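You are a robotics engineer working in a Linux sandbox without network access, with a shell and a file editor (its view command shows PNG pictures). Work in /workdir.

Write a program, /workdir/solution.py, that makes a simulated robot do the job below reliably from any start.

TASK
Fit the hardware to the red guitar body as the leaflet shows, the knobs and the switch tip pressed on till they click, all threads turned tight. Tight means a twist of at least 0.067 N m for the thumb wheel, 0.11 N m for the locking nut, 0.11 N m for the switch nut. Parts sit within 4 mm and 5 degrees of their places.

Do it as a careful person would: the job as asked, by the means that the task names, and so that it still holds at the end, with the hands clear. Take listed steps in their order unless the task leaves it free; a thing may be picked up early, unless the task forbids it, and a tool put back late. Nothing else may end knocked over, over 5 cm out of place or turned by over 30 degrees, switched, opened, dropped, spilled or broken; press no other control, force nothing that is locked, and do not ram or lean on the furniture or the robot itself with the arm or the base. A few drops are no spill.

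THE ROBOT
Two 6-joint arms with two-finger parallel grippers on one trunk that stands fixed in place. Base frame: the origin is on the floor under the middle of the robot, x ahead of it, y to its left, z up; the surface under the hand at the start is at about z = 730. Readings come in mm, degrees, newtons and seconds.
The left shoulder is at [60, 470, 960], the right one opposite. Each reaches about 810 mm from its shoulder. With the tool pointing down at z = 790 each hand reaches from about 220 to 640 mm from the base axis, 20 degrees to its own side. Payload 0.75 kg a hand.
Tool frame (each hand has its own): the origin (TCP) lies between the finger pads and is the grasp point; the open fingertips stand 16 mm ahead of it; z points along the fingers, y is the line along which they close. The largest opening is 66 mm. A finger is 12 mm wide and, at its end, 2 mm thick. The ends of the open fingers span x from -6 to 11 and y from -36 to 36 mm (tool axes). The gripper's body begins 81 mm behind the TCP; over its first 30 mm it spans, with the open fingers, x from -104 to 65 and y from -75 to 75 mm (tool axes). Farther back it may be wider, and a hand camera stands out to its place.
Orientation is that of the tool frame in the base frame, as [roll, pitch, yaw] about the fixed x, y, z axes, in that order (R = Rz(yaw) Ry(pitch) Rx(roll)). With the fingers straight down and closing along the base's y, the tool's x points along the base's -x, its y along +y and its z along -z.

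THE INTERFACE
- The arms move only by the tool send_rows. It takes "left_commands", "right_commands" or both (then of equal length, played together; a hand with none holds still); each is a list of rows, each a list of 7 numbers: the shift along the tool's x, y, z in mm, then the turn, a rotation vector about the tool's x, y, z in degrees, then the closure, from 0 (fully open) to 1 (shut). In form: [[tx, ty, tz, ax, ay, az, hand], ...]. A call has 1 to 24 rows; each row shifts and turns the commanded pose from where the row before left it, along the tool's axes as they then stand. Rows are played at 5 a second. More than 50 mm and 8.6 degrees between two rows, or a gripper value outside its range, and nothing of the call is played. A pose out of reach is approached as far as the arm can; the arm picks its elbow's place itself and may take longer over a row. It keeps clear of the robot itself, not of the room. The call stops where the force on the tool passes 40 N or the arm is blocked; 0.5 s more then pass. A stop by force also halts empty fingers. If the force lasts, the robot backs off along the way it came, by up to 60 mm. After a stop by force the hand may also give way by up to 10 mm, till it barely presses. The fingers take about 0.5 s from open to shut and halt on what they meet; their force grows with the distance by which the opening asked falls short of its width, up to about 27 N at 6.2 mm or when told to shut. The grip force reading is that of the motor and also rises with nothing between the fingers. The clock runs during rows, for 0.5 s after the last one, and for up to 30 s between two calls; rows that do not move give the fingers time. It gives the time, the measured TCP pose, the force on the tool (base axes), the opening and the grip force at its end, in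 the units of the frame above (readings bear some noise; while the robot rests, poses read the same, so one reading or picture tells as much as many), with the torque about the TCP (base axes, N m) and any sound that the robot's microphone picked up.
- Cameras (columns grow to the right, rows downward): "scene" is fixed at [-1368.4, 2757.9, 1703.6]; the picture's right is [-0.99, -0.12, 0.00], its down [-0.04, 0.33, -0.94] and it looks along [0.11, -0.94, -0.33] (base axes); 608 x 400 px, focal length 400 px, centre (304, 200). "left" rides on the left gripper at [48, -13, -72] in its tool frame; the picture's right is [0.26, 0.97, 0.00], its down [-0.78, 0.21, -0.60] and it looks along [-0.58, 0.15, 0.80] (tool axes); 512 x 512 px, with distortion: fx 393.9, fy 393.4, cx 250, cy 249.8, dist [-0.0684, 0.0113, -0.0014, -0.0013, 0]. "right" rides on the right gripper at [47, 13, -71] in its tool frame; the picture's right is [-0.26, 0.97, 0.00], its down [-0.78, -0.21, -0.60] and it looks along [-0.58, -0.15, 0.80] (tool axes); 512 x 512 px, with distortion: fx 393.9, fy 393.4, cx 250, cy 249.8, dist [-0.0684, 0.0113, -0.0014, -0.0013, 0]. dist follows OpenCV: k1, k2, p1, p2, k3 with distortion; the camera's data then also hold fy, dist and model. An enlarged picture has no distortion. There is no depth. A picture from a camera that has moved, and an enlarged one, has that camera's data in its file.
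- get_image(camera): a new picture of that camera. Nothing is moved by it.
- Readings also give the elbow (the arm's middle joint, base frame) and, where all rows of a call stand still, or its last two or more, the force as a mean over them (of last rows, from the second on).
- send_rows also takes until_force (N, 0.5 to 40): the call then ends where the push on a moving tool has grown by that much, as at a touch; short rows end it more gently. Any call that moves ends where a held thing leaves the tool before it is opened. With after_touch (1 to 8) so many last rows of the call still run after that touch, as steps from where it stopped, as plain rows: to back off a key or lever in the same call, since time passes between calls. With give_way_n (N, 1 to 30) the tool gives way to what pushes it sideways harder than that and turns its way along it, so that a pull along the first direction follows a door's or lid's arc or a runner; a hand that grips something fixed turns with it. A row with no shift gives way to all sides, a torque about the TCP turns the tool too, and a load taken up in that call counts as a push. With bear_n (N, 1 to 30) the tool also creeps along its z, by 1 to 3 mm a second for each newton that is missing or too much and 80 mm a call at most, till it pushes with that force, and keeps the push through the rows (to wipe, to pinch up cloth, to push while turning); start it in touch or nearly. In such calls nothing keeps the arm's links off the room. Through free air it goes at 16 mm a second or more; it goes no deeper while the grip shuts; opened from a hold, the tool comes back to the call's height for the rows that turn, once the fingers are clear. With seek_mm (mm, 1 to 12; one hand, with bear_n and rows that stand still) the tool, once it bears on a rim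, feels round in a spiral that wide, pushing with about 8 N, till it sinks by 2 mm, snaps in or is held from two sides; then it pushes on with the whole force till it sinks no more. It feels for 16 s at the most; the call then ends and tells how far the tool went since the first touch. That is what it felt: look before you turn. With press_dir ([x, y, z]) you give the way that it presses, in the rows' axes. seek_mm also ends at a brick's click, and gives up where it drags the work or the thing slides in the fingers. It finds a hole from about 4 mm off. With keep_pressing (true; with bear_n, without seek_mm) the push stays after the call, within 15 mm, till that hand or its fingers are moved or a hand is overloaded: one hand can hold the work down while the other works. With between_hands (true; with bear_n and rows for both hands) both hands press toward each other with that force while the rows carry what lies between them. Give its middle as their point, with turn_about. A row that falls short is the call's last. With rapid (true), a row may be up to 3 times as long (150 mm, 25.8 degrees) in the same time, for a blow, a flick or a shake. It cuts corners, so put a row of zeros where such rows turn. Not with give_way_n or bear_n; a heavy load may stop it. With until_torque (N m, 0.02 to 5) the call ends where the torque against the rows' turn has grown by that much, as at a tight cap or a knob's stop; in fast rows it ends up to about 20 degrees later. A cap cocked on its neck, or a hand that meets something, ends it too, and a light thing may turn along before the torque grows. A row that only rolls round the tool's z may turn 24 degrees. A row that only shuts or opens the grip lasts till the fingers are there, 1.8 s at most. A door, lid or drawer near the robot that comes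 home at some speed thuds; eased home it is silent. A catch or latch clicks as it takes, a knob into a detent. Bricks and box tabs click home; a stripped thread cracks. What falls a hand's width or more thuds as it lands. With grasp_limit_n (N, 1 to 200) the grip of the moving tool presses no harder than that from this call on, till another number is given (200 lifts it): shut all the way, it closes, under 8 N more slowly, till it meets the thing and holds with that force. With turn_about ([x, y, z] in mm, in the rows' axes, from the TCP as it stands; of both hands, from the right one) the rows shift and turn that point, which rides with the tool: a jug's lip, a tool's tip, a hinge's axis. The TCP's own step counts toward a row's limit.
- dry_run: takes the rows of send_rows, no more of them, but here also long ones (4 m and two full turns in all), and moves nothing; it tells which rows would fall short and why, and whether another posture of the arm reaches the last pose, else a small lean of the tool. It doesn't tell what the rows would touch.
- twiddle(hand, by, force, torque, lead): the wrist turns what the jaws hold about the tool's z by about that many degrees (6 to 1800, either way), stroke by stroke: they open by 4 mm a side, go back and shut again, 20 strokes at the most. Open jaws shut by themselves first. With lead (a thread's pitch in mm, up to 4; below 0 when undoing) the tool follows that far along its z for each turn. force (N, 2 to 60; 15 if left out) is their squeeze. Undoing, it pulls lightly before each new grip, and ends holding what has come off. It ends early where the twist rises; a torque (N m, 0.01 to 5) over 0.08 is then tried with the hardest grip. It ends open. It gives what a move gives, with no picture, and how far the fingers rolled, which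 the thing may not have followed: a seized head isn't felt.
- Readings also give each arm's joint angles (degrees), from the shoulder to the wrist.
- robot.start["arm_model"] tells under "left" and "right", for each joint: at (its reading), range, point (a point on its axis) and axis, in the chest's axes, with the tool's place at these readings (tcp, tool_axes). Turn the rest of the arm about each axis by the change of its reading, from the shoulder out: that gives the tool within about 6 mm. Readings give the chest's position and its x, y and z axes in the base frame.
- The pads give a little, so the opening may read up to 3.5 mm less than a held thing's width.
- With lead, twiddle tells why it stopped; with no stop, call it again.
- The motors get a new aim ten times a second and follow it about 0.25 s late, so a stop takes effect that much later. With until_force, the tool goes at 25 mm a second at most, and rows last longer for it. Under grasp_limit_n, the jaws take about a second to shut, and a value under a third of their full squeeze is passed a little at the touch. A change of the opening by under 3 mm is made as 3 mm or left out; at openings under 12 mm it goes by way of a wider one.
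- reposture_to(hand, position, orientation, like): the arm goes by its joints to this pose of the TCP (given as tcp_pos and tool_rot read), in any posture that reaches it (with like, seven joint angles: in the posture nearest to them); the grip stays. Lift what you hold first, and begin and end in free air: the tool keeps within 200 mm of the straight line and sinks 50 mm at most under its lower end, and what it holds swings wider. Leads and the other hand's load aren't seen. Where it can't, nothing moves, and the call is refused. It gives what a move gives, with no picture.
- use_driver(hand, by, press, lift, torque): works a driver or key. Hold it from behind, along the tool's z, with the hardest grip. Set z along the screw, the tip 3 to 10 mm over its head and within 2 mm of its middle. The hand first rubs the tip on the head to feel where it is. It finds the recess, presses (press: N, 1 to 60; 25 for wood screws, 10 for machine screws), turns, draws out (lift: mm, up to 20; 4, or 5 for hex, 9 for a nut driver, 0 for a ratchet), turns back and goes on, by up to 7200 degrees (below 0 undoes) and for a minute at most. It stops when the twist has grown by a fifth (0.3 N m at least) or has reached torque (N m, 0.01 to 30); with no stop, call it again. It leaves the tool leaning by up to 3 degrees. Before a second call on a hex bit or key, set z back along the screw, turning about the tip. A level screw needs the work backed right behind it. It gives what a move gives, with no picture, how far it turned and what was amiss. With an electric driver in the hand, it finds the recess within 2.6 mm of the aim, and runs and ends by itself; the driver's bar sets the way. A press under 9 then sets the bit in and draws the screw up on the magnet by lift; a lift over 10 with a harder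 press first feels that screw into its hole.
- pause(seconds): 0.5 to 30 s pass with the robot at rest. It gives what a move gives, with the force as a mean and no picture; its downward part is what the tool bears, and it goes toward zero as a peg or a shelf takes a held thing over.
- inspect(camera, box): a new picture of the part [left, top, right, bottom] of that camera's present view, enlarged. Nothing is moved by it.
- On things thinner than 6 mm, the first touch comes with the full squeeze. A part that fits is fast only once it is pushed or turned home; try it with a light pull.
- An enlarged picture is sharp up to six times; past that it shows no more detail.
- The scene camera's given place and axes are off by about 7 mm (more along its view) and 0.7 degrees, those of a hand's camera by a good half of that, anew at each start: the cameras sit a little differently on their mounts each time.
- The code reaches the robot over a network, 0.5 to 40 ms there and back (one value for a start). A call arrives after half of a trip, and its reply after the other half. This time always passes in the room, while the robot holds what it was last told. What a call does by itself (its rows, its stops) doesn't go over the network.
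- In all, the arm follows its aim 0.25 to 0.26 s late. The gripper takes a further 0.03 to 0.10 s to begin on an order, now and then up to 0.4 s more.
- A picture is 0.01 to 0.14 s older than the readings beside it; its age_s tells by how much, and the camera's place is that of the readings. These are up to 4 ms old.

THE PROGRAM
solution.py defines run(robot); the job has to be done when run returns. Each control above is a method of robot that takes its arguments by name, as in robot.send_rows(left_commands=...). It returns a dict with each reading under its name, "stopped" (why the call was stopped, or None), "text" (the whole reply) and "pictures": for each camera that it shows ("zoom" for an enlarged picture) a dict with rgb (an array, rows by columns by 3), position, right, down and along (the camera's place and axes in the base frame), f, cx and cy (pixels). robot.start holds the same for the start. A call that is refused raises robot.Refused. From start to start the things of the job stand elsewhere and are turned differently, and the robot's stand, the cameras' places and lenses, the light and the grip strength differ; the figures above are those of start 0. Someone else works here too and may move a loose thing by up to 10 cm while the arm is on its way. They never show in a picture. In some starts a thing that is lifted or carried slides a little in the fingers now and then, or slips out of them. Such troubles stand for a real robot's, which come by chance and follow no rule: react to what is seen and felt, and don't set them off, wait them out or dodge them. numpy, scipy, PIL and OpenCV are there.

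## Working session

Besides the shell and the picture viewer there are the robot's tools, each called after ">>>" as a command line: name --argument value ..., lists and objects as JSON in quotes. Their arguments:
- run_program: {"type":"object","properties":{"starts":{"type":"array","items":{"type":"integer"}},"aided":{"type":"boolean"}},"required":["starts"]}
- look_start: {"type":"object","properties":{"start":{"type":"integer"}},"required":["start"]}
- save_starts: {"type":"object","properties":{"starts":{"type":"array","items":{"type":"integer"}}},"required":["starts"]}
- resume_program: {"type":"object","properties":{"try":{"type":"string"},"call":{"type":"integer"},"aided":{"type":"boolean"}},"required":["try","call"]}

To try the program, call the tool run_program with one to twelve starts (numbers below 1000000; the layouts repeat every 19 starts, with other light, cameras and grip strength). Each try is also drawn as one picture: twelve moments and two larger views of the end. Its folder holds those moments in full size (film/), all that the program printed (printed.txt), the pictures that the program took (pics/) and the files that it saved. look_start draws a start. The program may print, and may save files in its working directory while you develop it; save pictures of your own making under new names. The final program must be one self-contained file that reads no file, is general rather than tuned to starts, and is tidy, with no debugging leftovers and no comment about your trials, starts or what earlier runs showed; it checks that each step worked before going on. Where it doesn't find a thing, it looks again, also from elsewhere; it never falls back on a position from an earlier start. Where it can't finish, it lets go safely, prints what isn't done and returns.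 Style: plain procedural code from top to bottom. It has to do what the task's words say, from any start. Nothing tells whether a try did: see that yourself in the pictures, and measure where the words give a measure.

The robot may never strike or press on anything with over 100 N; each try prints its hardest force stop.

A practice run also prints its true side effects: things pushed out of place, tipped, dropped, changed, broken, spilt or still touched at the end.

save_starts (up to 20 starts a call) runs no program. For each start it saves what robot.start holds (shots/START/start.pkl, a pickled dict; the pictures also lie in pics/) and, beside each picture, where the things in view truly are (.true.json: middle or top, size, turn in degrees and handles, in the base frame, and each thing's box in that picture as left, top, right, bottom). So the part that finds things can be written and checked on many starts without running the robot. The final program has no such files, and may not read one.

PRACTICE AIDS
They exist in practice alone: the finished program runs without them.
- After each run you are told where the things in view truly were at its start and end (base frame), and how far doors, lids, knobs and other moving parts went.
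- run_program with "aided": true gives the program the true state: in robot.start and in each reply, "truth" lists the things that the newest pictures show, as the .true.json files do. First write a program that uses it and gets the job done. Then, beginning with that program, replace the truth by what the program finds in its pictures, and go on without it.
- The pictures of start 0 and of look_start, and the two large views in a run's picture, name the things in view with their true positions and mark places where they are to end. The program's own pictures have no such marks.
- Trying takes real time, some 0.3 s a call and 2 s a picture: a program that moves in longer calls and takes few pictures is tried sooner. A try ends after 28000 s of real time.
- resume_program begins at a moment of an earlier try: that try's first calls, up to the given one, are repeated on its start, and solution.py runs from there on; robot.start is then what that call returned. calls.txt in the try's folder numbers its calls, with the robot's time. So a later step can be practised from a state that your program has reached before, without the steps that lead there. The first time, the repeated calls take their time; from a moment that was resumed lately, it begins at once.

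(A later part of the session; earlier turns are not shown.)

```bash
cd /workdir/dev; cat src/c_arm.py src/z_dev.py
```

```text
# ------------------------------------------------------------------ arm model

# How far the readings may be off (degrees): five joint zeros, three sags, and the tool's own axes.
ERROR_SPREAD = np.array([0.6, 0.8, 0.8, 0.6, 0.8, 0.5, 0.5, 0.5, 0.3, 0.3, 4.0])
STIFFNESS = np.array([5.0, 5, 5, 2, 2, 2])  # of the joints, in N m per degree


def chain(hand, joints):
    """Tool pose, Jacobian (base axes, per degree) and axis points for six joint angles."""
    model = ARMS[hand]["model"]
    pose, axes, points = frame(np.eye(3), WORLD["chest"]), [], []
    for i, angle in zip((0, 1, 3, 4, 5, 6), joints):
        axis, point = np.array(model["axis"][i]) / norm(model["axis"][i]), np.array(model["point"][i])
        axes.append(pose[:3, :3] @ axis)
        points.append(apply(pose, point))
        turn = spin(axis * (angle - model["at"][i]))
        pose = pose @ frame(turn, point - turn @ point)
    pose = pose @ frame(np.array(model["tool_axes"]).T, model["tcp"])
    axes, points = np.array(axes), np.array(points)
    return pose, np.hstack([axes, np.radians(np.cross(axes, pose[:3, 3] - points))]).T, points


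def read_joints(hand):
    return np.array(WORLD["reply"][hand + "_joint angles"])[[0, 1, 3, 4, 5, 6]]


def read_pose(hand):
    reply = WORLD["reply"]
    rotation = Rotation.from_euler("xyz", reply[hand + "_tool_rot"], degrees=True).as_matrix()
    return frame(rotation, reply[hand + "_tcp_pos"])


def joints_for(hand, pose, near=None):
    joints = read_joints(hand) if near is None else near
    for _ in range(16):
        at, jacobian, _ = chain(hand, joints)
        miss = (difference(at, pose).reshape(2, 3) @ at[:3, :3].T).ravel()
        step = np.linalg.solve(jacobian.T @ jacobian + 0.01 * np.eye(6), jacobian.T @ miss)
        joints = joints + step * min(1, 20 / (np.abs(step).max() + 1e-9))
        if np.abs(step).max() < 0.005:
            break
    return joints


def error_basis(hand, joints):
    """What each of the arm's first eight errors does to the tool, in the tool's axes."""
    pose, jacobian, points = chain(hand, joints)
    jacobian = np.kron(np.eye(2), pose[:3, :3].T) @ jacobian
    out = norm(np.vstack([points, pose[:3, 3]])[:, :2] - SHOULDER[hand], axis=1)
    levers = [(out[4] - out[1]) / 500, (out[4] - out[2]) / 300, (out[6] - out[4]) / 200]
    return np.hstack([jacobian[:, :5], jacobian[:, [1, 2, 4]] * levers])


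def correction(basis, errors):
    return nudge(np.eye(4), basis @ errors[:8]) @ frame(spin(errors[8:]), np.zeros(3))


def tool_pose(hand):
    """Where the tool truly is, as far as the pictures have shown."""
    return read_pose(hand) @ correction(error_basis(hand, read_joints(hand)), ARMS[hand]["errors"])


def as_read(hand, pose):
    """The reading at which the tool truly stands at the pose."""
    read, joints = pose, None
    for _ in range(3):
        joints = joints_for(hand, read, joints)
        read = pose @ inv(correction(error_basis(hand, joints), ARMS[hand]["errors"]))
    return read


def stretch(hand, pose):
    """Distance from the shoulder to the wrist; the arm is straight at 606."""
    return norm(apply(pose, [0, 0, -200]) - [*SHOULDER[hand], 960])


def within_reach(hand, pose, most=592.0):
    while stretch(hand, pose) > most:
        inward = SHOULDER[hand] - apply(pose, [0, 0, -200])[:2]
        pose = shifted(pose, [*(2 * inward / norm(inward)), 0])
    return pose


def past_wall(pose):
    """How far the gripper would come nearer to the wall on the right than it may."""
    return max(0, WALL_Y - apply(pose, GRIPPER_CORNERS)[:, 1].min())


def outward(hand, point):
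    """The yaw that points from the shoulder to the point."""
    d = np.asarray(point)[:2] - SHOULDER[hand]
    return np.degrees(np.arctan2(d[1], d[0]))


def facing(hand, point):
    """The yaw for an upright tool: outward, but near the robot straight ahead, where the gripper is slimmest."""
    return outward(hand, point) * np.interp(point[0], [245, 280], [0, 1])


# ------------------------------------------------------------------ moving

def gripping(hand, part):
    return -3.5 < WORLD["reply"][hand + "_opening"] - KINDS[part["kind"]]["size"][1] < 1.5


def send(**arguments):
    """Sends rows and takes note of clicks and of parts that have left the fingers."""
    reply = WORLD["reply"] = WORLD["robot"].send_rows(**arguments)
    WORLD["clicks"] += any(sound in str(reply.get("heard")) for sound in ("snap", "click"))
    for hand, arm in ARMS.items():
        if arm["holds"] and not gripping(hand, arm["holds"]):
            arm["holds"]["pose"] = tool_pose(hand) @ arm["holds"]["in_tool"]
            arm["holds"] = None
    return reply


def forget_aim(hand):
    """After a stop the robot's command is the pose that it has come to."""
    ARMS[hand].update(aim=read_pose(hand), lag=np.zeros(6))


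def line(start, end, step=40.0, turn=7.5):
    d = difference(start, end)
    count = max(1, int(np.ceil(max(norm(d[3:]) / step, norm(d[:3]) / turn))))
    return [nudge(start, d * i / count) for i in range(1, count + 1)]


def play(paths, **options):
    """Sends paths of equal length, one for each hand; tells whether they ran to their end."""
    for first in range(0, len(next(iter(paths.values()))), 24):
        commands = {}
        for hand, path in paths.items():
            arm, rows = ARMS[hand], []
            for pose in path[first:first + 24]:
                d = difference(arm["aim"], pose).round(6)
                rows.append([*map(float, d[3:]), *map(float, d[:3]), float(1 - arm["opening"] / FULL_OPENING)])
                arm["aim"] = pose
            commands[hand + "_commands"] = rows
        reply = send(**commands, **options)
        if reply["stopped"] or any("out of reach" in key for key in reply):
            for hand in paths:
                forget_aim(hand)
            return False
    return True


def friction(hand, pose):
    """By how many degrees each joint's friction holds it back."""
    out = norm(pose[:2, 3] - SHOULDER[hand])
    return np.array([0.12, np.interp(out, [300, 480], [0.55, 0.78]), 0.35, 0.08, 0.18, 0.05])


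def glide(hand, poses, step=40.0, free=True, **options):
    """Takes the tool in straight lines through true poses, with each joint's aim leading by its friction.

    Tells whether it came through without being held up.  A move through free air also teaches
    the steady part of the joints' lag.
    """
    arm, path = ARMS[hand], [read_pose(hand)]
    for pose in poses:
        path += line(path[-1], as_read(hand, pose), step)
    joints = joints_for(hand, path[0])
    way = np.clip((joints_for(hand, arm["aim"]) - joints - arm["lag"]) / friction(hand, path[0]), -1, 1)
    aims = [arm["aim"]]
    for pose in path[1:]:
        before, joints = joints, joints_for(hand, pose, joints)
        way = np.clip(way + (joints - before) / 0.02, -1, 1)
        lead = arm["lag"] + way * friction(hand, pose)
        for at in ([before, joints] if len(aims) == 1 else [joints]):
            aims += line(aims[-1], chain(hand, at + lead)[0], 49, 8.4)
    done = play({hand: aims[1:] + aims[-1:]}, **options) and WORLD["reply"][hand + "_wrist_force"][2] < 9
    if done and free:
        gain = np.interp(norm((path[-1] - read_pose(hand))[:3, 3]), [1.2, 3], [0.3, 1])
        arm["lag"] = arm["lag"] + gain * (joints - joints_for(hand, read_pose(hand)))
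        if norm((arm["aim"] - read_pose(hand))[:3, 3]) > 32:
            forget_aim(hand)
            return False
    return done


def set_opening(hand, opening, **options):
    ARMS[hand]["opening"] = float(np.clip(opening, 0, FULL_OPENING))
    play({hand: [ARMS[hand]["aim"]]}, **options)


def lower(hand, pose, before=(), rise=24.0, **options):
    """Comes down on a pose, always in the same way, so that the joints' friction acts alike.

    With the wrist at the shoulder's height the elbow would stand still, so there it comes in at a slant.
    """
    yaw = outward(hand, pose[:3, 3])
    slant = np.interp(apply(pose, [0, 0, -200])[2], [970, 1030], [0.3, 0]) * unit(yaw) + [0, 0, 1]
    top = shifted(pose, rise * slant + 4 * unit(yaw + 90))
    way = [top, *(shifted(pose, share * rise * slant) for share in (0.65, 0.35, 0.15, 0.04))]
    return glide(hand, [*before, *(within_reach(hand, p, 601) for p in way), pose], **options)


def settle(hand, pose, tolerance, strokes=8):
    """Repeats the down stroke until the tool rests on the pose; asks for less as it goes."""
    for stroke in range(strokes):
        if not lower(hand, pose):
            return False
        miss = difference(pose, tool_pose(hand))
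        allowed = tolerance * (1 + 0.15 * stroke)
        if norm(miss[3:5]) < allowed and abs(miss[5]) < 0.6 + allowed and norm(miss[:3]) < 1.5:
            return True
    return False


def travel(hand, pose, height=865.0):
    """Goes up, across and down to a pose."""
    here = tool_pose(hand)
    way = []
    if norm(here[:2, 3] - pose[:2, 3]) > 30 or norm(difference(here, pose)[:3]) > 10:
        way = [within_reach(hand, raised(p, max(0, height - p[2, 3])), 598) for p in (here, raised(pose, 24))]
    return lower(hand, pose, way)


def rise(hand, height):
    """Lifts the tool straight up, gently at first."""
    here = tool_pose(hand)
    heights = [h for h in (1.5, 4, 8, 14, 22) if h < height] + [height]
    return glide(hand, [within_reach(hand, raised(here, h), 602) for h in heights], 20, free=height > 10)


def ease(hand, share=1.0):
    """Takes that share of the load off the joints where they stand."""
    arm = ARMS[hand]
    load = joints_for(hand, arm["aim"]) - joints_for(hand, read_pose(hand)) - arm["lag"]
    return play({hand: line(arm["aim"], chain(hand, joints_for(hand, arm["aim"]) - share * load)[0])})


def roll(hand, angle, rate=23.0, **options):
    """Turns the tool about its own z and nothing else."""
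    count = int(np.ceil(abs(angle) / rate)) or 1
    aim = ARMS[hand]["aim"]
    return play({hand: [aim @ level(0, 0, 0, angle * i / count) for i in range(1, count + 1)]}, **options)


def park(hand):
    pose = pointing([290, 330 if hand == "left" else -350, 930], 0)
    if norm((tool_pose(hand) - pose)[:3, 3]) > 40:
        travel(hand, pose)


# ------------------------------------------------------------------ looking

def cover(view, points):
    """Masks out the convex thing with these corners."""
    ahead = (points - view["camera"][:3, 3]) @ view["camera"][:3, 2] > 3
    pixels = np.int32(np.clip(project(view, view["camera"], points[ahead]), -5000, 5000))
    hull = cv2.convexHull(pixels)
    cv2.fillConvexPoly(view["mask"], hull, 1)
    cv2.polylines(view["mask"], [hull], True, 1, 6)


def look(hand, fingers_too=False):
    arm = ARMS[hand]
    picture = WORLD["robot"].get_image(camera=hand)["pictures"][hand]
    view = {key: picture[key] for key in ("f", "fy", "cx", "cy", "dist")}
    view.update(hand=hand, read=read_pose(hand), basis=error_basis(hand, read_joints(hand)),
                tool=tool_pose(hand), opening=WORLD["reply"][hand + "_opening"],
                image=cv2.GaussianBlur(np.float32(picture["rgb"]), (0, 0), 0.8),
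                mask=np.zeros((512, 512), np.uint8))
    view["camera"] = view["tool"] @ arm["mount"]
    if not fingers_too:
        for side in (-1, 1):
            cover(view, apply(view["tool"], finger_corners(view["opening"], side)))
    return view


def find_fingers(view):
    """The pose of the true camera mount's error, from the fingers' edges."""
    mount = ARMS[view["hand"]]["mount"]
    rows = moved(finger_edges(mount[:3, 3], view["opening"]), inv(mount))
    view = {**view, "camera": np.eye(4)}
    normals = edge_normals(view, np.eye(4), rows)[1]
    light = np.log(view["image"].max(-1) + 15)
    shifts = np.mgrid[-12:13, -12:13, -27:28:3].reshape(3, -1).T
    pixels = project(view, np.eye(4), rows[:, :3] + shifts[:, None])
    score = sum(np.clip(sample(light, pixels + gap * normals) - sample(light, pixels - gap * normals), 0, 0.7)
                for gap in (3, 6)).mean(1)
    guess = frame(np.eye(3), shifts[score.argmax()])
    return fit(view, lambda eye: rows, guess, [0.3, 0.3, 0.3, 20, 20, 20], (9, 6, 4, 3, 2, 2))


def calibrate_camera(hand):
    """Finds where the camera sits on the hand; tells whether the fingers were seen well."""
    information, pull, good = np.diag([11.0, 11, 11, 0.01, 0.01, 0.01]), np.zeros(6), 0
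    for x, y in ((290, 330 if hand == "left" else 450), (260, 540), (380, 400)):
        travel(hand, pointing([x, np.copysign(y, SHOULDER[hand][1]), 940], 0))
        for opening in (34, 48, 66):
            set_opening(hand, opening)
            found = find_fingers(look(hand, fingers_too=True))
            if found["share"] > 0.7:
                information = information + found["information"]
                pull += (found["information"] + np.diag([11.0, 11, 11, 0, 0, 0])) @ difference(np.eye(4), found["pose"])
                good += 1
        if good >= 2:
            ARMS[hand]["mount"] = ARMS[hand]["mount"] @ inv(nudge(np.eye(4), np.linalg.solve(information, pull)))
            return True
    return False


def calibrate_arms():
    """Fits the arms' errors and the big things' poses to all that has been seen of them."""
    sightings, stands = WORLD["sightings"], WORLD["stands"]
    count = len(ERROR_SPREAD)

    def unpack(x):
        errors = dict(zip(HANDS, x[:2 * count].reshape(2, count)))
        return errors, [nudge(s["pose"], d) for s, d in zip(stands, x[2 * count:].reshape(-1, 6))]

    def misses(x):
        errors, poses = unpack(x)
        out = [errors[hand] / ERROR_SPREAD for hand in HANDS]
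        for stand, pose in zip(stands, poses):
            out.append([*(pose[:2, 2] / np.radians(stand["tilt"])), (pose[2, 3] - stand["z"]) / (5 * stand["tilt"])])
        for s in sightings:
            seen = s["read"] @ correction(s["basis"], errors[s["hand"]]) @ s["in_tool"]
            out.append(s["weight"] @ difference(seen, poses[s["stand"]]))
        return np.concatenate(out)

    start = np.r_[ARMS["left"]["errors"], ARMS["right"]["errors"], np.zeros(6 * len(stands))]
    errors, poses = unpack(least_squares(misses, start, loss="soft_l1", f_scale=2, max_nfev=8).x)
    for hand in HANDS:
        ARMS[hand]["errors"] = errors[hand]
    for stand, pose in zip(stands, poses):
        stand["pose"] = pose


def note_sighting(view, name, found, doubt):
    """Files a good view of the body or the board; a thing that has moved beyond doubt begins a new stand."""
    thing = WORLD[name]
    earlier = sum(sighting["hand"] == view["hand"] for sighting in WORLD["sightings"])
    if thing["stand"] is None or norm(difference(thing["pose"], found["pose"])[2:5] * [2, 1, 1]) > max(80 / 2 ** earlier, doubt):
        thing["stand"] = len(WORLD["stands"])
        WORLD["stands"].append({"pose": found["pose"], "z": thing["z"], "tilt": thing["tilt"]})
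    scatter = inv(found["information"] + 1e-4 * np.eye(6)) + np.diag([0.05] * 3 + [0.25] * 3) ** 2
    WORLD["sightings"].append({"hand": view["hand"], "read": view["read"], "basis": view["basis"],
                               "in_tool": inv(view["tool"]) @ found["pose"], "stand": thing["stand"],
                               "weight": np.linalg.cholesky(inv(scatter)).T})
    calibrate_arms()
    for thing in (WORLD["body"], WORLD["board"]):
        if thing["stand"] is not None:
            thing["pose"] = WORLD["stands"][thing["stand"]]["pose"]


def viewpoint(hand, point, distance, yaw, lean=0.0):
    """A tool pose from which the point lies between the open fingers in the picture."""
    camera, ray = np.array([47, 0, -71]), np.array([-0.42, 0, 0.91])
    pose = pointing(point, yaw, lean) @ frame(np.eye(3), -camera - distance * ray)
    return within_reach(hand, shifted(pose, [0, past_wall(pose), 0]), 585)


# ================================================================== development only
import pickle, os, sys, time, traceback
np.set_printoptions(precision=2, suppress=True, linewidth=220)
DEV = {"n": 0, "k": 0, "log": None, "part": None, "depth": 0}
def dlog(*a):
    if DEV["log"] is None: DEV["log"] = open("dev.txt", "w")
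    print(*a, file=DEV["log"]); DEV["log"].flush()
class Spy:
    def __init__(self, robot): self.r = robot; self.start = robot.start; self.Refused = robot.Refused
    def __getattr__(self, name):
        def f(**kw):
            r = getattr(self.r, name)(**kw); DEV["n"] += 1
            if "time_s" in r and "right_tcp_pos" in r:
                with open("calls.pkl", "ab") as fh: pickle.dump((DEV["n"], name, kw, {k: v for k, v in r.items() if k not in ("pictures", "truth")}), fh)
                hs = [h for h in HANDS if h + "_commands" in kw or kw.get("hand") == h] or ["right"]
                ex = {k: v for k, v in r.items() if not (k.startswith(("left_", "right_", "chest")) or k in ("text", "pictures", "truth", "stopped", "time_s", "stops so far") or k.startswith("stopped") or "allow a turn" in k)}
                odd = ex or (r["stopped"] and "until_torque" not in kw)
                dlog("%s%d %.0fs" % ("!" if odd else "#", DEV["n"], r["time_s"]), name if name != "send_rows" else "", {k: v for k, v in kw.items() if "commands" not in k} or "",
                     *["%s %s F%s Mz%s o%s/%s" % (h[0], r[h + "_tcp_pos"], r[h + "_wrist_force"], r[h + "_moment"][2], r[h + "_opening"], r[h + "_finger_force"]) for h in hs], r["stopped"] or "", ex or "")
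            if "pictures" in r and name == "get_image": DEV["rgb"] = r["pictures"][kw["camera"]]["rgb"]
            if "truth" in r: DEV["truth"] = r["truth"]
            return r
        return f
_look, _fit, _begin, _push_down, _check_hold, _run = look, fit, begin, push_down, check_hold, run
def begin(robot): _begin(Spy(robot))
def truths():
    ts = DEV.get("truth") or []; return ts["things"] if isinstance(ts, dict) else ts
def look(*a, **k):
    DEV["truth"] = None; v = _look(*a, **k); v["id"] = DEV["n"]
    pickle.dump(({**{k: x for k, x in v.items() if k not in ("image", "mask")}, "mask": cv2.imencode(".png", v["mask"])[1], "truth": truths()}, cv2.imencode(".jpg", DEV["rgb"], [1, 96, cv2.IMWRITE_JPEG_SAMPLING_FACTOR, cv2.IMWRITE_JPEG_SAMPLING_FACTOR_444])[1], state()), open("v%04d.pkl" % DEV["n"], "wb"))
    if DEV["part"]: dlog("  T%d" % DEV["n"], *["%s y%s t%s |" % (t["centre"], t.get("yaw"), t.get("tilt")) for t in truths() if t["name"].endswith(DEV["part"]["kind"])])
    return v
def fit(view, model, guess, spread, *a):
    f = _fit(view, model, guess, spread, *a)
    dlog("    f%04d" % view.get("id", 0), model.__name__[:-6], f["count"], "%.2f" % f["share"], difference(guess, f["pose"]), f["pose"][:3, 3], "%.1f" % heading(f["pose"]))
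    return f
def push_down(hand, *a):
    p = ARMS[hand]["holds"]
    if p: show("over", inv(place_of(p, 0)) @ tool_pose(hand) @ p["in_tool"])
    r = _push_down(hand, *a)
    if p: show("down", inv(place_of(p, 0)) @ tool_pose(hand) @ p["in_tool"])
    return r
_settle = settle
def settle(hand, pose, tolerance, *a):
    n = DEV["n"]; r = _settle(hand, pose, tolerance, *a); dlog("      settle", tolerance, r, DEV["n"] - n, difference(pose, tool_pose(hand)), pose[:3, 3].round(), "%.0f" % stretch(hand, pose)); return r
def check_hold(view, part):
    r = _check_hold(view, part); show("in tool", part["in_tool"]); return r
def traced(name):
    f = globals()[name]
    def g(*a, **k):
        if name == "install": DEV["part"] = a[0]; checkpoint("i%d" % [p is a[0] for p in PARTS].index(True))
        t = time.process_time(); n = DEV["n"]; r = f(*a, **k)
        dlog("=", name, *[x["kind"] if isinstance(x, dict) else x for x in a if isinstance(x, (str, dict))], "->", r, "calls %d-%d" % (n, DEV["n"]), "t=%.0f" % WORLD["reply"]["time_s"], "cpu %.1f" % (time.process_time() - t))
        if name in ("survey", "find_again"): T = WORLD[a[-1].split()[0]]["pose"]; dlog("      ", T[:3, 3], "%.1f" % heading(T), T[:2, 2] * 57.3, len(WORLD["stands"]))
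        return r
    globals()[name] = g
for _n in "calibrate_camera survey find_again draw_body_near find_part pick put_down seat run_down pull_tight press_from_above fasten in_place install".split(): traced(_n)
def state():
    W = {k: v for k, v in WORLD.items() if k not in ("robot", "reply")}
    for k in ("body", "board"): W[k] = {a: b for a, b in W[k].items() if a != "edges"}
    return pickle.dumps((W, ARMS, PARTS, DEV["n"], {k: v for k, v in WORLD["reply"].items() if k not in ("pictures", "truth")}))
def checkpoint(name):
    open("ck_%s.pkl" % name, "wb").write(state()); dlog("== checkpoint", name, DEV["n"])
def restore(robot, blob):
    W, A, P, n, reply = pickle.loads(blob); WORLD.clear(); WORLD.update(W); ARMS.update(A); PARTS[:] = P; DEV["n"] = n
    WORLD["body"]["edges"], WORLD["board"]["edges"] = body_edges, board_edges
    WORLD["robot"], WORLD["reply"] = Spy(robot), reply
def zoom(hand, point, half, name):
    v = {"camera": tool_pose(hand) @ ARMS[hand]["mount"], "f": 394, "fy": 394, "cx": 250, "cy": 250, "dist": [0] * 5}
    u = np.clip(project(v, v["camera"], np.asarray(point, float)), half, 511 - half).astype(int)
    p = WORLD["robot"].inspect(camera=hand, box=[int(x) for x in (u[0] - half, u[1] - half, u[0] + half, u[1] + half)])["pictures"]["zoom"]
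    cv2.imwrite(name + ".png", p["rgb"][:, :, ::-1])
def show(tag, T): dlog("      ", tag, T[:3, 3], T[:3, 2] * 57.3)
def watch(point, hand="left", dist=240, lean=38):
    P = viewpoint(hand, np.asarray(point, float), dist, outward(hand, point), lean)
    glide(hand, [within_reach(hand, raised(P, 60)), P])
```

```bash
cd /workdir/dev; cat src/b_models.py src/d_find.py src/e_body.py; cat seg.sh
```

```text
# ------------------------------------------------------------------ the things of the job

POSTS = [(-37, 0), (37, 0)]
STUDS = [(-41, 46), (41, 46)]
POTS = [(-92, 12), (-128, 52), (-84, 88), (-116, 126)]
CAVITIES = [(0, -44), (0, -136)]
SWITCH = (-82, -111)
TAIL = (5, 118)
BOARD_HALF = (150, 110)
BODY_OUTLINE = np.array([
    (0, 176.7), (-24.9, 174.9), (-54.8, 171.6), (-79.6, 166.7), (-102, 159), (-124.8, 144.7),
    (-142.4, 124.6), (-153.6, 99.9), (-157.8, 75), (-156.6, 49.9), (-150.3, 24.5), (-137.6, -0.9),
    (-124.3, -25.9), (-114.2, -47.8), (-110.3, -67.5), (-114, -89.8), (-121.4, -114.6),
    (-127.5, -139.9), (-130.1, -165), (-126.7, -190.2), (-118.4, -208.8), (-106.1, -217.8),
    (-95.8, -212.7), (-87.6, -195.2), (-76.3, -178.2), (-60, -166.9), (-45.5, -172.5),
    (-36.5, -189.8), (-35, -218), (34.1, -220.6), (40.7, -201.7), (55, -192.2), (69.4, -196.8),
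    (83.4, -218.2), (95.3, -240.7), (108.5, -248.4), (120.3, -240.5), (128.9, -219.9),
    (132.7, -190), (129.8, -160), (122.6, -130.1), (113.2, -100.1), (108.9, -75), (113, -50.3),
    (123.4, -25.2), (136, 0.5), (147.6, 25.5), (154, 50.1), (155.9, 75), (150.7, 99.6),
    (138.8, 123.3), (121.1, 141.6), (98.7, 157.4), (76.9, 166.2), (52.4, 172.8), (25, 175.9)])


def finger_edges(eye, opening):
    rows = []
    for side in (-1, 1):
        y = side * opening / 2
        if side * (y - eye[1]) > 3:
            front, back = np.array([8.3, y, 15.5]), np.array([-1.6, y, 15.6])
            inner = np.array([-19.6, y + side * 4.96, -34.4])
            corner, outer = front + [0, side * 1.6, 0], np.array([18.4, y + side * 23.5, -34.5])
            rows += [segment(back + 0.08 * (inner - back), inner, [-1, -side, 0], -BRIGHT, 20),
                     segment(0.9 * front + 0.1 * back, 0.1 * front + 0.9 * back, [0, -side, 1], -BRIGHT, 12),
                     segment(corner + 0.05 * (outer - corner), corner + 0.7 * (outer - corner),
                             [1, 0, 1], -BRIGHT, 20)]
    return np.vstack(rows)


def finger_corners(opening, side):
    y = opening / 2
    corners = [(x, y + dy, z) for xs, dys, z in (((-1.6, 8.3), (0, 2), 15.6), ((-19.6, 18.4), (4.8, 24), -34),
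                                                 ((-26, 27), (6.5, 45), -52)) for x in xs for dy in dys]
    return np.array(corners) * [1, side, 1]


def screw_edges(eye, x, y, flange, flange_z, radius, top):
    shank = np.vstack([flanks(eye, x, y, radius, flange_z, top, PALE, 10),
                       far_side(circle(x, y, top, radius, PALE, 16), eye, 0.2)])
    return np.vstack([clear_of(circle(x, y, flange_z, flange, PALE), eye, x, y, radius + 0.6, flange_z, top + 1),
                      clear_of(shank, eye, x, y, flange + 0.8, flange_z, flange_z)])


def pot_edges(eye, x, y):
    a = np.radians(60 * np.arange(6))
    nut = polygon(np.c_[x + 6.6 * np.cos(a), y + 6.6 * np.sin(a)], 2, PALE, 1.6)
    return np.vstack([clear_of(nut, eye, x, y, 3.6, 2, 16),
                      clear_of(circle(x, y, 14.9, 2.95, PALE, 16), eye, x, y, 6.9, 2, 2)])


def switch_edges(eye, parts):
    """The switch with so many of its parts on."""
    x, y = SWITCH
    lever = circle(x, y, 26.1, 1.7, PALE, 12)
    if parts:
        washer = clear_of(circle(x, y, 2.3, 17.5, BLUE, 24), eye, x, y, 5.5, 10, 36)
        return np.vstack([washer, clear_of(lever, eye, x, y, 10.5, 0, 10)]) if parts < 3 else washer
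    return np.vstack([clear_of(lever, eye, x, y, 6.3, 0, 10), flanks(eye, x, y, 6, 1, 7, PALE, 5),
                      clear_of(far_side(circle(x, y, 10.7, 5.15, PALE), eye), eye, x, y, 2.6, 10, 28)])


def body_outline():
    before, after, beyond = (np.roll(BODY_OUTLINE, by, 0) for by in (1, -1, -2))
    points = np.hstack([BODY_OUTLINE, (9 * (BODY_OUTLINE + after) - before - beyond) / 16]).reshape(-1, 2)
    points = np.c_[points, np.zeros(len(points))]
    along = np.roll(points, -1, 0) - np.roll(points, 1, 0)
    along /= norm(along, axis=1)[:, None]
    rows = edge_rows(points, along, np.cross(along, [0, 0, 1]), ANY)
    return rows[(np.abs(rows[:, 0]) > 40) | (rows[:, 1] > 0)]


def part_edges(part, pose, eye):
    return moved(KINDS[part["kind"]]["edges"](apply(inv(pose), eye)), pose)


def body_edges(eye):
    """The edges of the body as it now is, with the parts that have been fitted."""
    fitted = [part for part in PARTS if part["fitted"]]
    taken = [part["spot"] for part in fitted]
    rows = [body_outline(), switch_edges(eye, taken.count(SWITCH))]
    rows += [rectangle(43, 20, 0, -RED, 4, y) for x, y in CAVITIES if (x, y) not in taken]
    rows += [screw_edges(eye, x, y, 5, 4.4, 2.5, 20) for x, y in POSTS if (x, y) not in taken]
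    rows += [screw_edges(eye, x, y, 6.5, 3.4, 3, 23) for x, y in STUDS if (0, 46) not in taken]
    rows += [pot_edges(eye, x, y) for x, y in POTS if (x, y) not in taken]
    rows += [part_edges(part, raised(part["place"], KINDS[part["kind"]]["home"]), eye)
             for part in fitted if KINDS[part["kind"]].get("landmark")]
    return np.vstack(rows)


def wheel_edges(eye):
    rim = circle(0, 0, 5, 9.3, ANY, 36)
    return np.vstack([skyline(rim, eye, 0), far_side(hollow(rim), eye, 0.3), circle(0, 0, 5, 2.75, ANY, 12)])


def locking_nut_edges(eye):
    return circle(0, 0, 12, 8.55, ANY, 36)


def washer_edges(eye):
    return np.vstack([skyline(circle(0, 0, 2.3, 17.5, BLUE, 40), eye, 0.4), circle(0, 0, 2.3, 6.4, -BLUE, 16)])


def switch_nut_edges(eye):
    return np.vstack([circle(0, 0, 8.1, 9.65, ANY, 30), circle(0, 0, 8.1, 6.1, -BLUE, 20)])


def knob_edges(eye):
    return np.vstack([turned_outline(eye, [(12.8, 0), (12.9, 12.5), (12, 15.6)], ANY),
                      circle(0, 0, 15.6, 12, ANY, 30)])


def tip_edges(eye):
    middle = np.array([0, 0, 14.7])
    facing = Rotation.align_vectors([middle - eye], [[0, 0, 1]])[0].as_matrix()
    ball = moved(circle(0, 0, 0, 5.5, ANY, 32), frame(facing, middle))
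    foot = hollow(far_side(hollow(circle(0, 0, 0, 4.8, ANY, 36)), eye, 0.2))
    rows = np.vstack([ball[ball[:, 2] > 13.6], foot, flanks(eye, 0, 0, 4.8, 0, 7, ANY, 5)])
    rows[::2, 9:] = BLUE - RED
    return rows


def ring_edges(eye):
    return np.vstack([skyline(rectangle(47, 23.4, 7.2, BLUE, 3, corner=3), eye, 0.2),
                      skyline(hollow(rectangle(35.5, 19.6, 7.2, BLUE, 3, corner=2)), eye, 0.2)])


def pole_edges(colour):
    return np.vstack([circle(10.2 * (i - 2.5), y, 25, 2.45, colour, 8) for i in range(6) for y in (-9.6, 9.6)])


def open_pickup_edges(eye):
    return np.vstack([pole_edges(BRIGHT), far_side(rectangle(34.6, 19, 24.6, ANY, 3, corner=7), eye, -0.1)])


def covered_pickup_edges(eye):
    return np.vstack([pole_edges(-BRIGHT), rectangle(34.4, 18.7, 24.4, ANY, 3, corner=3)])


def bridge_edges(eye):
    return np.vstack([circle(x, 0, 9, 3.1, ANY, 18) for x in (-37, 37)] + [rectangle(43.3, 6.5, 9, ANY)])


def tailpiece_edges(eye):
    return np.vstack([circle(x, 0, 11, 3.6, ANY, 18) for x in (-41, 41)] + [rectangle(51, 9.5, 11, ANY)])


def board_edges(eye):
    return np.vstack([rectangle(*BOARD_HALF, 0, ANY, 6)] + [part_edges(part, level(*part["slot"]), eye)
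                                                           for part in PARTS if part["slot"]])


# size: length, width and height.  grip: how far the fingertips stay over the part's underside.
# Heights of the underside over the body: entry, where it may first touch; rest, where a light push
# takes it; home, where it ends.  beyond: how far past its rest it is pushed.  room: how far the
# fingers may open round it.  landmark: once fitted it helps to find the body.  play: how far off
# the middle of its place it may come to lie.
# Threads: twist, what makes it tight; run, its degrees from rest to home; squeeze, the grip to turn it.
WHEEL = {"edges": wheel_edges, "size": (19, 19, 5), "grip": -2.0, "entry": 21, "rest": 8, "home": 5.4,
         "twist": 0.067, "run": 1080, "squeeze": 22, "strokes": 1}
PICKUP = {"size": (84, 38, 25), "grip": 16.5, "entry": 0, "rest": -14, "home": -14, "landmark": True, "play": 2}
KNOB = {"edges": knob_edges, "size": (26, 26, 16), "grip": 4.0, "entry": 16, "rest": 4.3, "home": 3,
        "clicks": True, "landmark": True}
KINDS = {
    "thumb wheel": WHEEL,
    "bridge": {"edges": bridge_edges, "size": (87, 13, 12), "grip": 2.5, "landmark": True, "play": 0.4,
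               "entry": 21, "rest": 10, "home": 10},
    "tailpiece": {"edges": tailpiece_edges, "size": (102, 19, 15), "grip": 3.0, "landmark": True, "play": 0.4,
                  "entry": 24, "rest": 3.5, "home": 3.5},
    "locking nut": {"edges": locking_nut_edges, "size": (17, 17, 13.5), "grip": 6.0, "landmark": True,
                    "entry": 24, "rest": 20.3, "home": 15, "twist": 0.11, "run": 2160, "squeeze": 200, "strokes": 4},
    "open-coil pickup": {**PICKUP, "edges": open_pickup_edges},
    "covered pickup": {**PICKUP, "edges": covered_pickup_edges},
    "switch washer": {"edges": washer_edges, "size": (35, 35, 2.3), "grip": -2.0,
                      "entry": 11, "rest": 3, "home": 0, "beyond": 0},
    "pickup ring": {"edges": ring_edges, "size": (94, 47, 7), "window": (71, 39), "grip": 1.5,
                    "entry": 11, "rest": 0, "home": 0, "room": 4, "beyond": 0.5},
    "switch nut": {"edges": switch_nut_edges, "size": (20, 20, 8), "grip": 1.5, "landmark": True,
                   "entry": 11.5, "rest": 8.5, "home": 2, "twist": 0.11, "run": 2160, "squeeze": 26, "strokes": 3},
    "volume knob": {**KNOB, "gold": True},
    "tone knob": {**KNOB, "gold": False},
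    "switch tip": {"edges": tip_edges, "size": (11, 11, 20), "grip": 7.0, "swivel": 8,
                   "entry": 29, "rest": 21.5, "home": 15.5, "clicks": True},
}

# In the leaflet's order: kind, its spot on the body, its slot on the parts board (None: on the bench).
STEPS = [
    ("thumb wheel", POSTS[1], (-60, 84, 8)), ("thumb wheel", POSTS[0], (-60, 28, 8)),
    ("bridge", (0, 0), None), ("tailpiece", (0, 46), None),
    ("locking nut", STUDS[1], (-60, -28, 0)), ("locking nut", STUDS[0], (-60, -84, 0)),
    ("open-coil pickup", CAVITIES[0], None), ("covered pickup", CAVITIES[1], None),
    ("switch washer", SWITCH, (0, 70, 8)),
    ("pickup ring", CAVITIES[0], (90, 50, 7)), ("pickup ring", CAVITIES[1], (90, -50, 7)),
    ("switch nut", SWITCH, (0, 0, 8)),
    ("volume knob", POTS[0], (-120, 84, 0)), ("volume knob", POTS[1], (-120, -28, 0)),
    ("tone knob", POTS[2], (-120, 28, 0)), ("tone knob", POTS[3], (-120, -84, 0)),
    ("switch tip", SWITCH, (0, -65, 0)),
]

PARTS = []
ARMS = {}
WORLD = {}


# ------------------------------------------------------------------ finding the body and the board

# Hand, the spot on the thing that it looks at, distance, yaw and lean.
SURVEY = {
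    "board": [("right", (0, 0), 320, 0, 0), ("right", (-50, 0), 260, 0, 0), ("right", (-70, 30), 200, 60, 0),
              ("right", (-60, -30), 200, -50, 0), ("right", (40, 0), 220, 0, 15)],
    "body": [("right", (-20, -70), 280, 40, 0), ("right", (-20, -90), 210, 85, 0), ("right", (-20, -80), 210, 10, 10),
             ("left", (-40, 20), 300, -30, 0), ("left", (-60, 50), 220, 10, 0), ("left", (-60, 30), 220, -80, 0),
             ("left", (-20, 10), 200, -45, 20)],
    "body near": [("right", (0, 0), 190, 30, 0), ("right", (-70, 40), 190, 75, 0), ("right", (-40, -90), 190, 45, 0),
                  ("left", (-30, 40), 210, -70, 0), ("left", (-30, 30), 230, -25, 10)],
}


def sight(view, name, reach, swing, doubt=12):
    """Searches a view for the body or the board, and files what it finds; tells whether it did."""
    thing, best = WORLD[name], None
    around = levelled(thing["pose"], thing["z"])
    rows = thing["edges"](apply(inv(around), view["camera"][:3, 3]))
    for layer in [rows[rows[:, 2] < 5]] if name == "body" else [rows[rows[:, 2] > 8][::2], rows[rows[:, 2] == 0]]:
        for _, guess in scan(view, layer, around, reach, range(-swing, swing + 1, 3), 2.5, 3) if len(layer) else ():
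            found = fit(view, thing["edges"], guess, [1.5, 1.5, 4, 10, 10, 6], (12, 9, 7, 5, 4, 3, 2, 2))
            if found["count"] > min(90, 0.6 * len(rows)) and found["share"] > (best["share"] if best else 0.62):
                best = found
    if best:
        note_sighting(view, name, best, doubt)
    return best is not None


def survey(name, round_name):
    """Looks at the body or the board from several sides, which also shows the arms' errors."""
    seen = []
    for hand, spot, distance, yaw, lean in SURVEY[round_name]:
        if name == "body":
            park(OTHER[hand])
        travel(hand, viewpoint(hand, apply(WORLD[name]["pose"], [*spot, 0]), distance, yaw, lean))
        view = look(hand)
        if (seen and sight(view, name, 50, 9)) or sight(view, name, 150, 36):
            seen.append(hand)
    return all(seen.count(hand) >= 2 for hand, *_ in SURVEY[round_name])


def find_again(hand, name):
    """Finds the body or the board anew, as it may have been moved; tells whether it was seen."""
    thing = WORLD[name]
    park(OTHER[hand])
    ARMS[hand]["opening"] = FULL_OPENING
    for spot, distance, swing in (((-30, -10), 280, 0), ((-40, 30), 320, 35), ((-20, -40), 320, -35)):
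        point = apply(thing["pose"], [*spot, 0])
        travel(hand, viewpoint(hand, point, distance, outward(hand, point) + swing, 10))
        if sight(look(hand), name, 140, 36, 4):
            return True
    return False


def refit(view, name):
    """Moves the body or the board to where a close view shows it; False if the view speaks against it."""
    thing = WORLD[name]
    anchor = thing["pose"] if thing["stand"] is None else WORLD["stands"][thing["stand"]]["pose"]
    guess = nudge(anchor, difference(anchor, thing["pose"]) * [0, 0, 1, 1, 1, 0])
    found = fit(behind_held(view), thing["edges"], guess, [0.3, 0.3, 0.7, 4, 4, 1.5], (14, 10, 7, 5, 4, 3, 2, 2))
    if found["count"] >= max(12, 6 * norm((found["pose"] - guess)[:2, 3])) and found["share"] > 0.55:
        thing["pose"] = found["pose"]
        return True
    return found["count"] < 12


# ------------------------------------------------------------------ drawing the body within reach

STATION, STATION_HEADING = np.array([360.0, -52.0, BODY_Z]), 10.0
NEAREST_X = 195.0  # the robot's front beam ends at 175
FRICTION_CENTRE, FRICTION_RADIUS = np.array([0, -20, 0]), 110.0

# Where the shut fingers can catch the body, how far they dip under that edge, and its radius:
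# the bridge cavity's wall and its corner, a post and a stud.
CATCHES = [((-43, -35, 0), 9.5, 0), ((-39, -60, 0), 9.5, 0), ((-37, 0, 20), 13, 2.5), ((-41, 46, 23), 16, 3)]


def hook(hand, edge, dip, yaw):
    """The pose and lean with which the shut fingers pull at an edge, leaning no more than the reach asks."""
    for lean in range(-8, 46):
        tip = edge + dip * (np.tan(np.radians(lean + 11)) * unit(yaw) - [0, 0, 1])
        pose = pointing(tip, yaw, lean, FINGER_END) @ level(-8.3, 0, 0)
        if stretch(hand, pose) < 585:
            break
    return pose, lean


def pull_body(hand, catch, goal):
    """Hooks the fingers behind an edge of the body and slides it toward the goal.

    The arm gives way under the body's friction, sideways most of all, so the aim leads the tool.
    """
    body, arm, (edge, dip, radius) = WORLD["body"], ARMS[hand], catch
    start, end = (apply(levelled(pose, body["pose"][2, 3]), edge) for pose in (body["pose"], goal))
    way = (end - start) / norm(end - start)
    yaw = np.clip(np.degrees(np.arctan2(-way[1], -way[0])), 8, 80)
    start, end = start + radius * unit(yaw), end + radius * unit(yaw)
    entry, last = hook(hand, start + 8 * unit(yaw), dip, yaw)[0], hook(hand, end, dip, yaw)[0]
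    park(OTHER[hand])
    arm["opening"] = 0
    travel(hand, raised(entry, 45))
    settle(hand, raised(entry, dip + 6), 1.5)
    lower(hand, entry, rise=dip + 6)
    slack = joints_for(hand, arm["aim"]) - joints_for(hand, read_pose(hand))

    def aim_at(pose):
        return chain(hand, joints_for(hand, as_read(hand, pose)) + slack)[0]

    count, lead = max(int(norm(end - start) / 20) + 1, 3), np.zeros(3)
    for i in range(count + 6):
        pose, lean = hook(hand, start + (end - start) * min(i / count, 1), dip, yaw)
        side = unit(outward(hand, pose[:3, 3]) + 90)
        give = 2e-4 * norm(pose[:2, 3] - SHOULDER[hand]) ** 2 * (way @ side) * side
        give[2] = -0.45 * (lean + 8)
        ahead = (lead + give) * min(1, 62 / norm(lead + give)) * (i > 0)
        if not play({hand: line(arm["aim"], aim_at(shifted(pose, ahead)), 7)}) or (last - tool_pose(hand))[:3, 3] @ way < 4:
            break
        lead += 0.5 * (pose - tool_pose(hand))[:3, 3] * (i > 0)
    body["pose"], body["stand"] = shifted(goal, (tool_pose(hand) - last)[:3, 3]), None
    clear = aim_at(shifted(tool_pose(hand), 8 * unit(yaw) + [0, 0, 4]))
    play({hand: line(arm["aim"], clear, 20) + line(clear, within_reach(hand, raised(clear, 80), 600), 20)})


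def after_pull(catch, way):
    """Where a pull at the catch is likely to leave the body, held clear of the robot."""
    pose = levelled(WORLD["body"]["pose"], BODY_Z)
    lever = pose[:3, :3] @ (catch[0] - FRICTION_CENTRE)
    pose = shifted(pose, way) @ level(0, 0, 0, np.degrees(np.cross(lever, way)[2] / FRICTION_RADIUS ** 2))
    return shifted(pose, [max(0, NEAREST_X - apply(pose, body_outline()[:, :3])[:, 0].min()), 0, 0])


def draw_body_near():
    """Slides the body to where the right hand stands upright over every thread; tells whether it is there.

    The first pull keeps to the middle, so that the long horn stays clear of the parts board.
    The later ones are short, each at the catch that best steers the body.
    """
    body = WORLD["body"]
    body["tilt"] = 1.5
    for attempt in range(8):
        farthest = max(stretch("right", pointing(apply(body["pose"], [*spot, 30]), 0)) for spot in STUDS + POTS)
        if farthest < 582 + 2 * attempt:
            return True
        way = (STATION - body["pose"][:3, 3]) * [1, 1, 0]
        if way[0] < -150:
            catch, goal = CATCHES[0], level(455, 0, BODY_Z)
        else:
            way = np.minimum(way, [0, -8, 0]) / np.ceil(norm(way) / 55)
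            square_on = -way @ unit(heading(body["pose"])) > 0.93 * norm(way)
            catch, goal = min(((catch, after_pull(catch, way)) for catch in CATCHES[not square_on:]),
                              key=lambda plan: abs(heading(plan[1]) - STATION_HEADING))
        pull_body("right", catch, goal)
        if not find_again("right", "body"):
            break
    return False
#!/bin/bash
# seg.sh run from to [keep-fits]: the log between two call numbers
awk -v a=$2 -v b=$3 '/^[#!][0-9]+ /{n=substr($1,2)+0} /^  T[0-9]+/{n=substr($1,2)+0} n>=a&&n<=b' /workdir/runs/$1/dev.txt | { if [ -z "$4" ]; then grep -v "^    f\|^  T"; else cat; fi; } | sed "s/'grasp_limit_n'/g/; s/'until_torque'/ut/; s/stopped in row/row/; s/(right hand): //; s/ Mz[-0-9.]*//; s/  */ /g; s/, / /g" | cut -c1-${W:-110}
```

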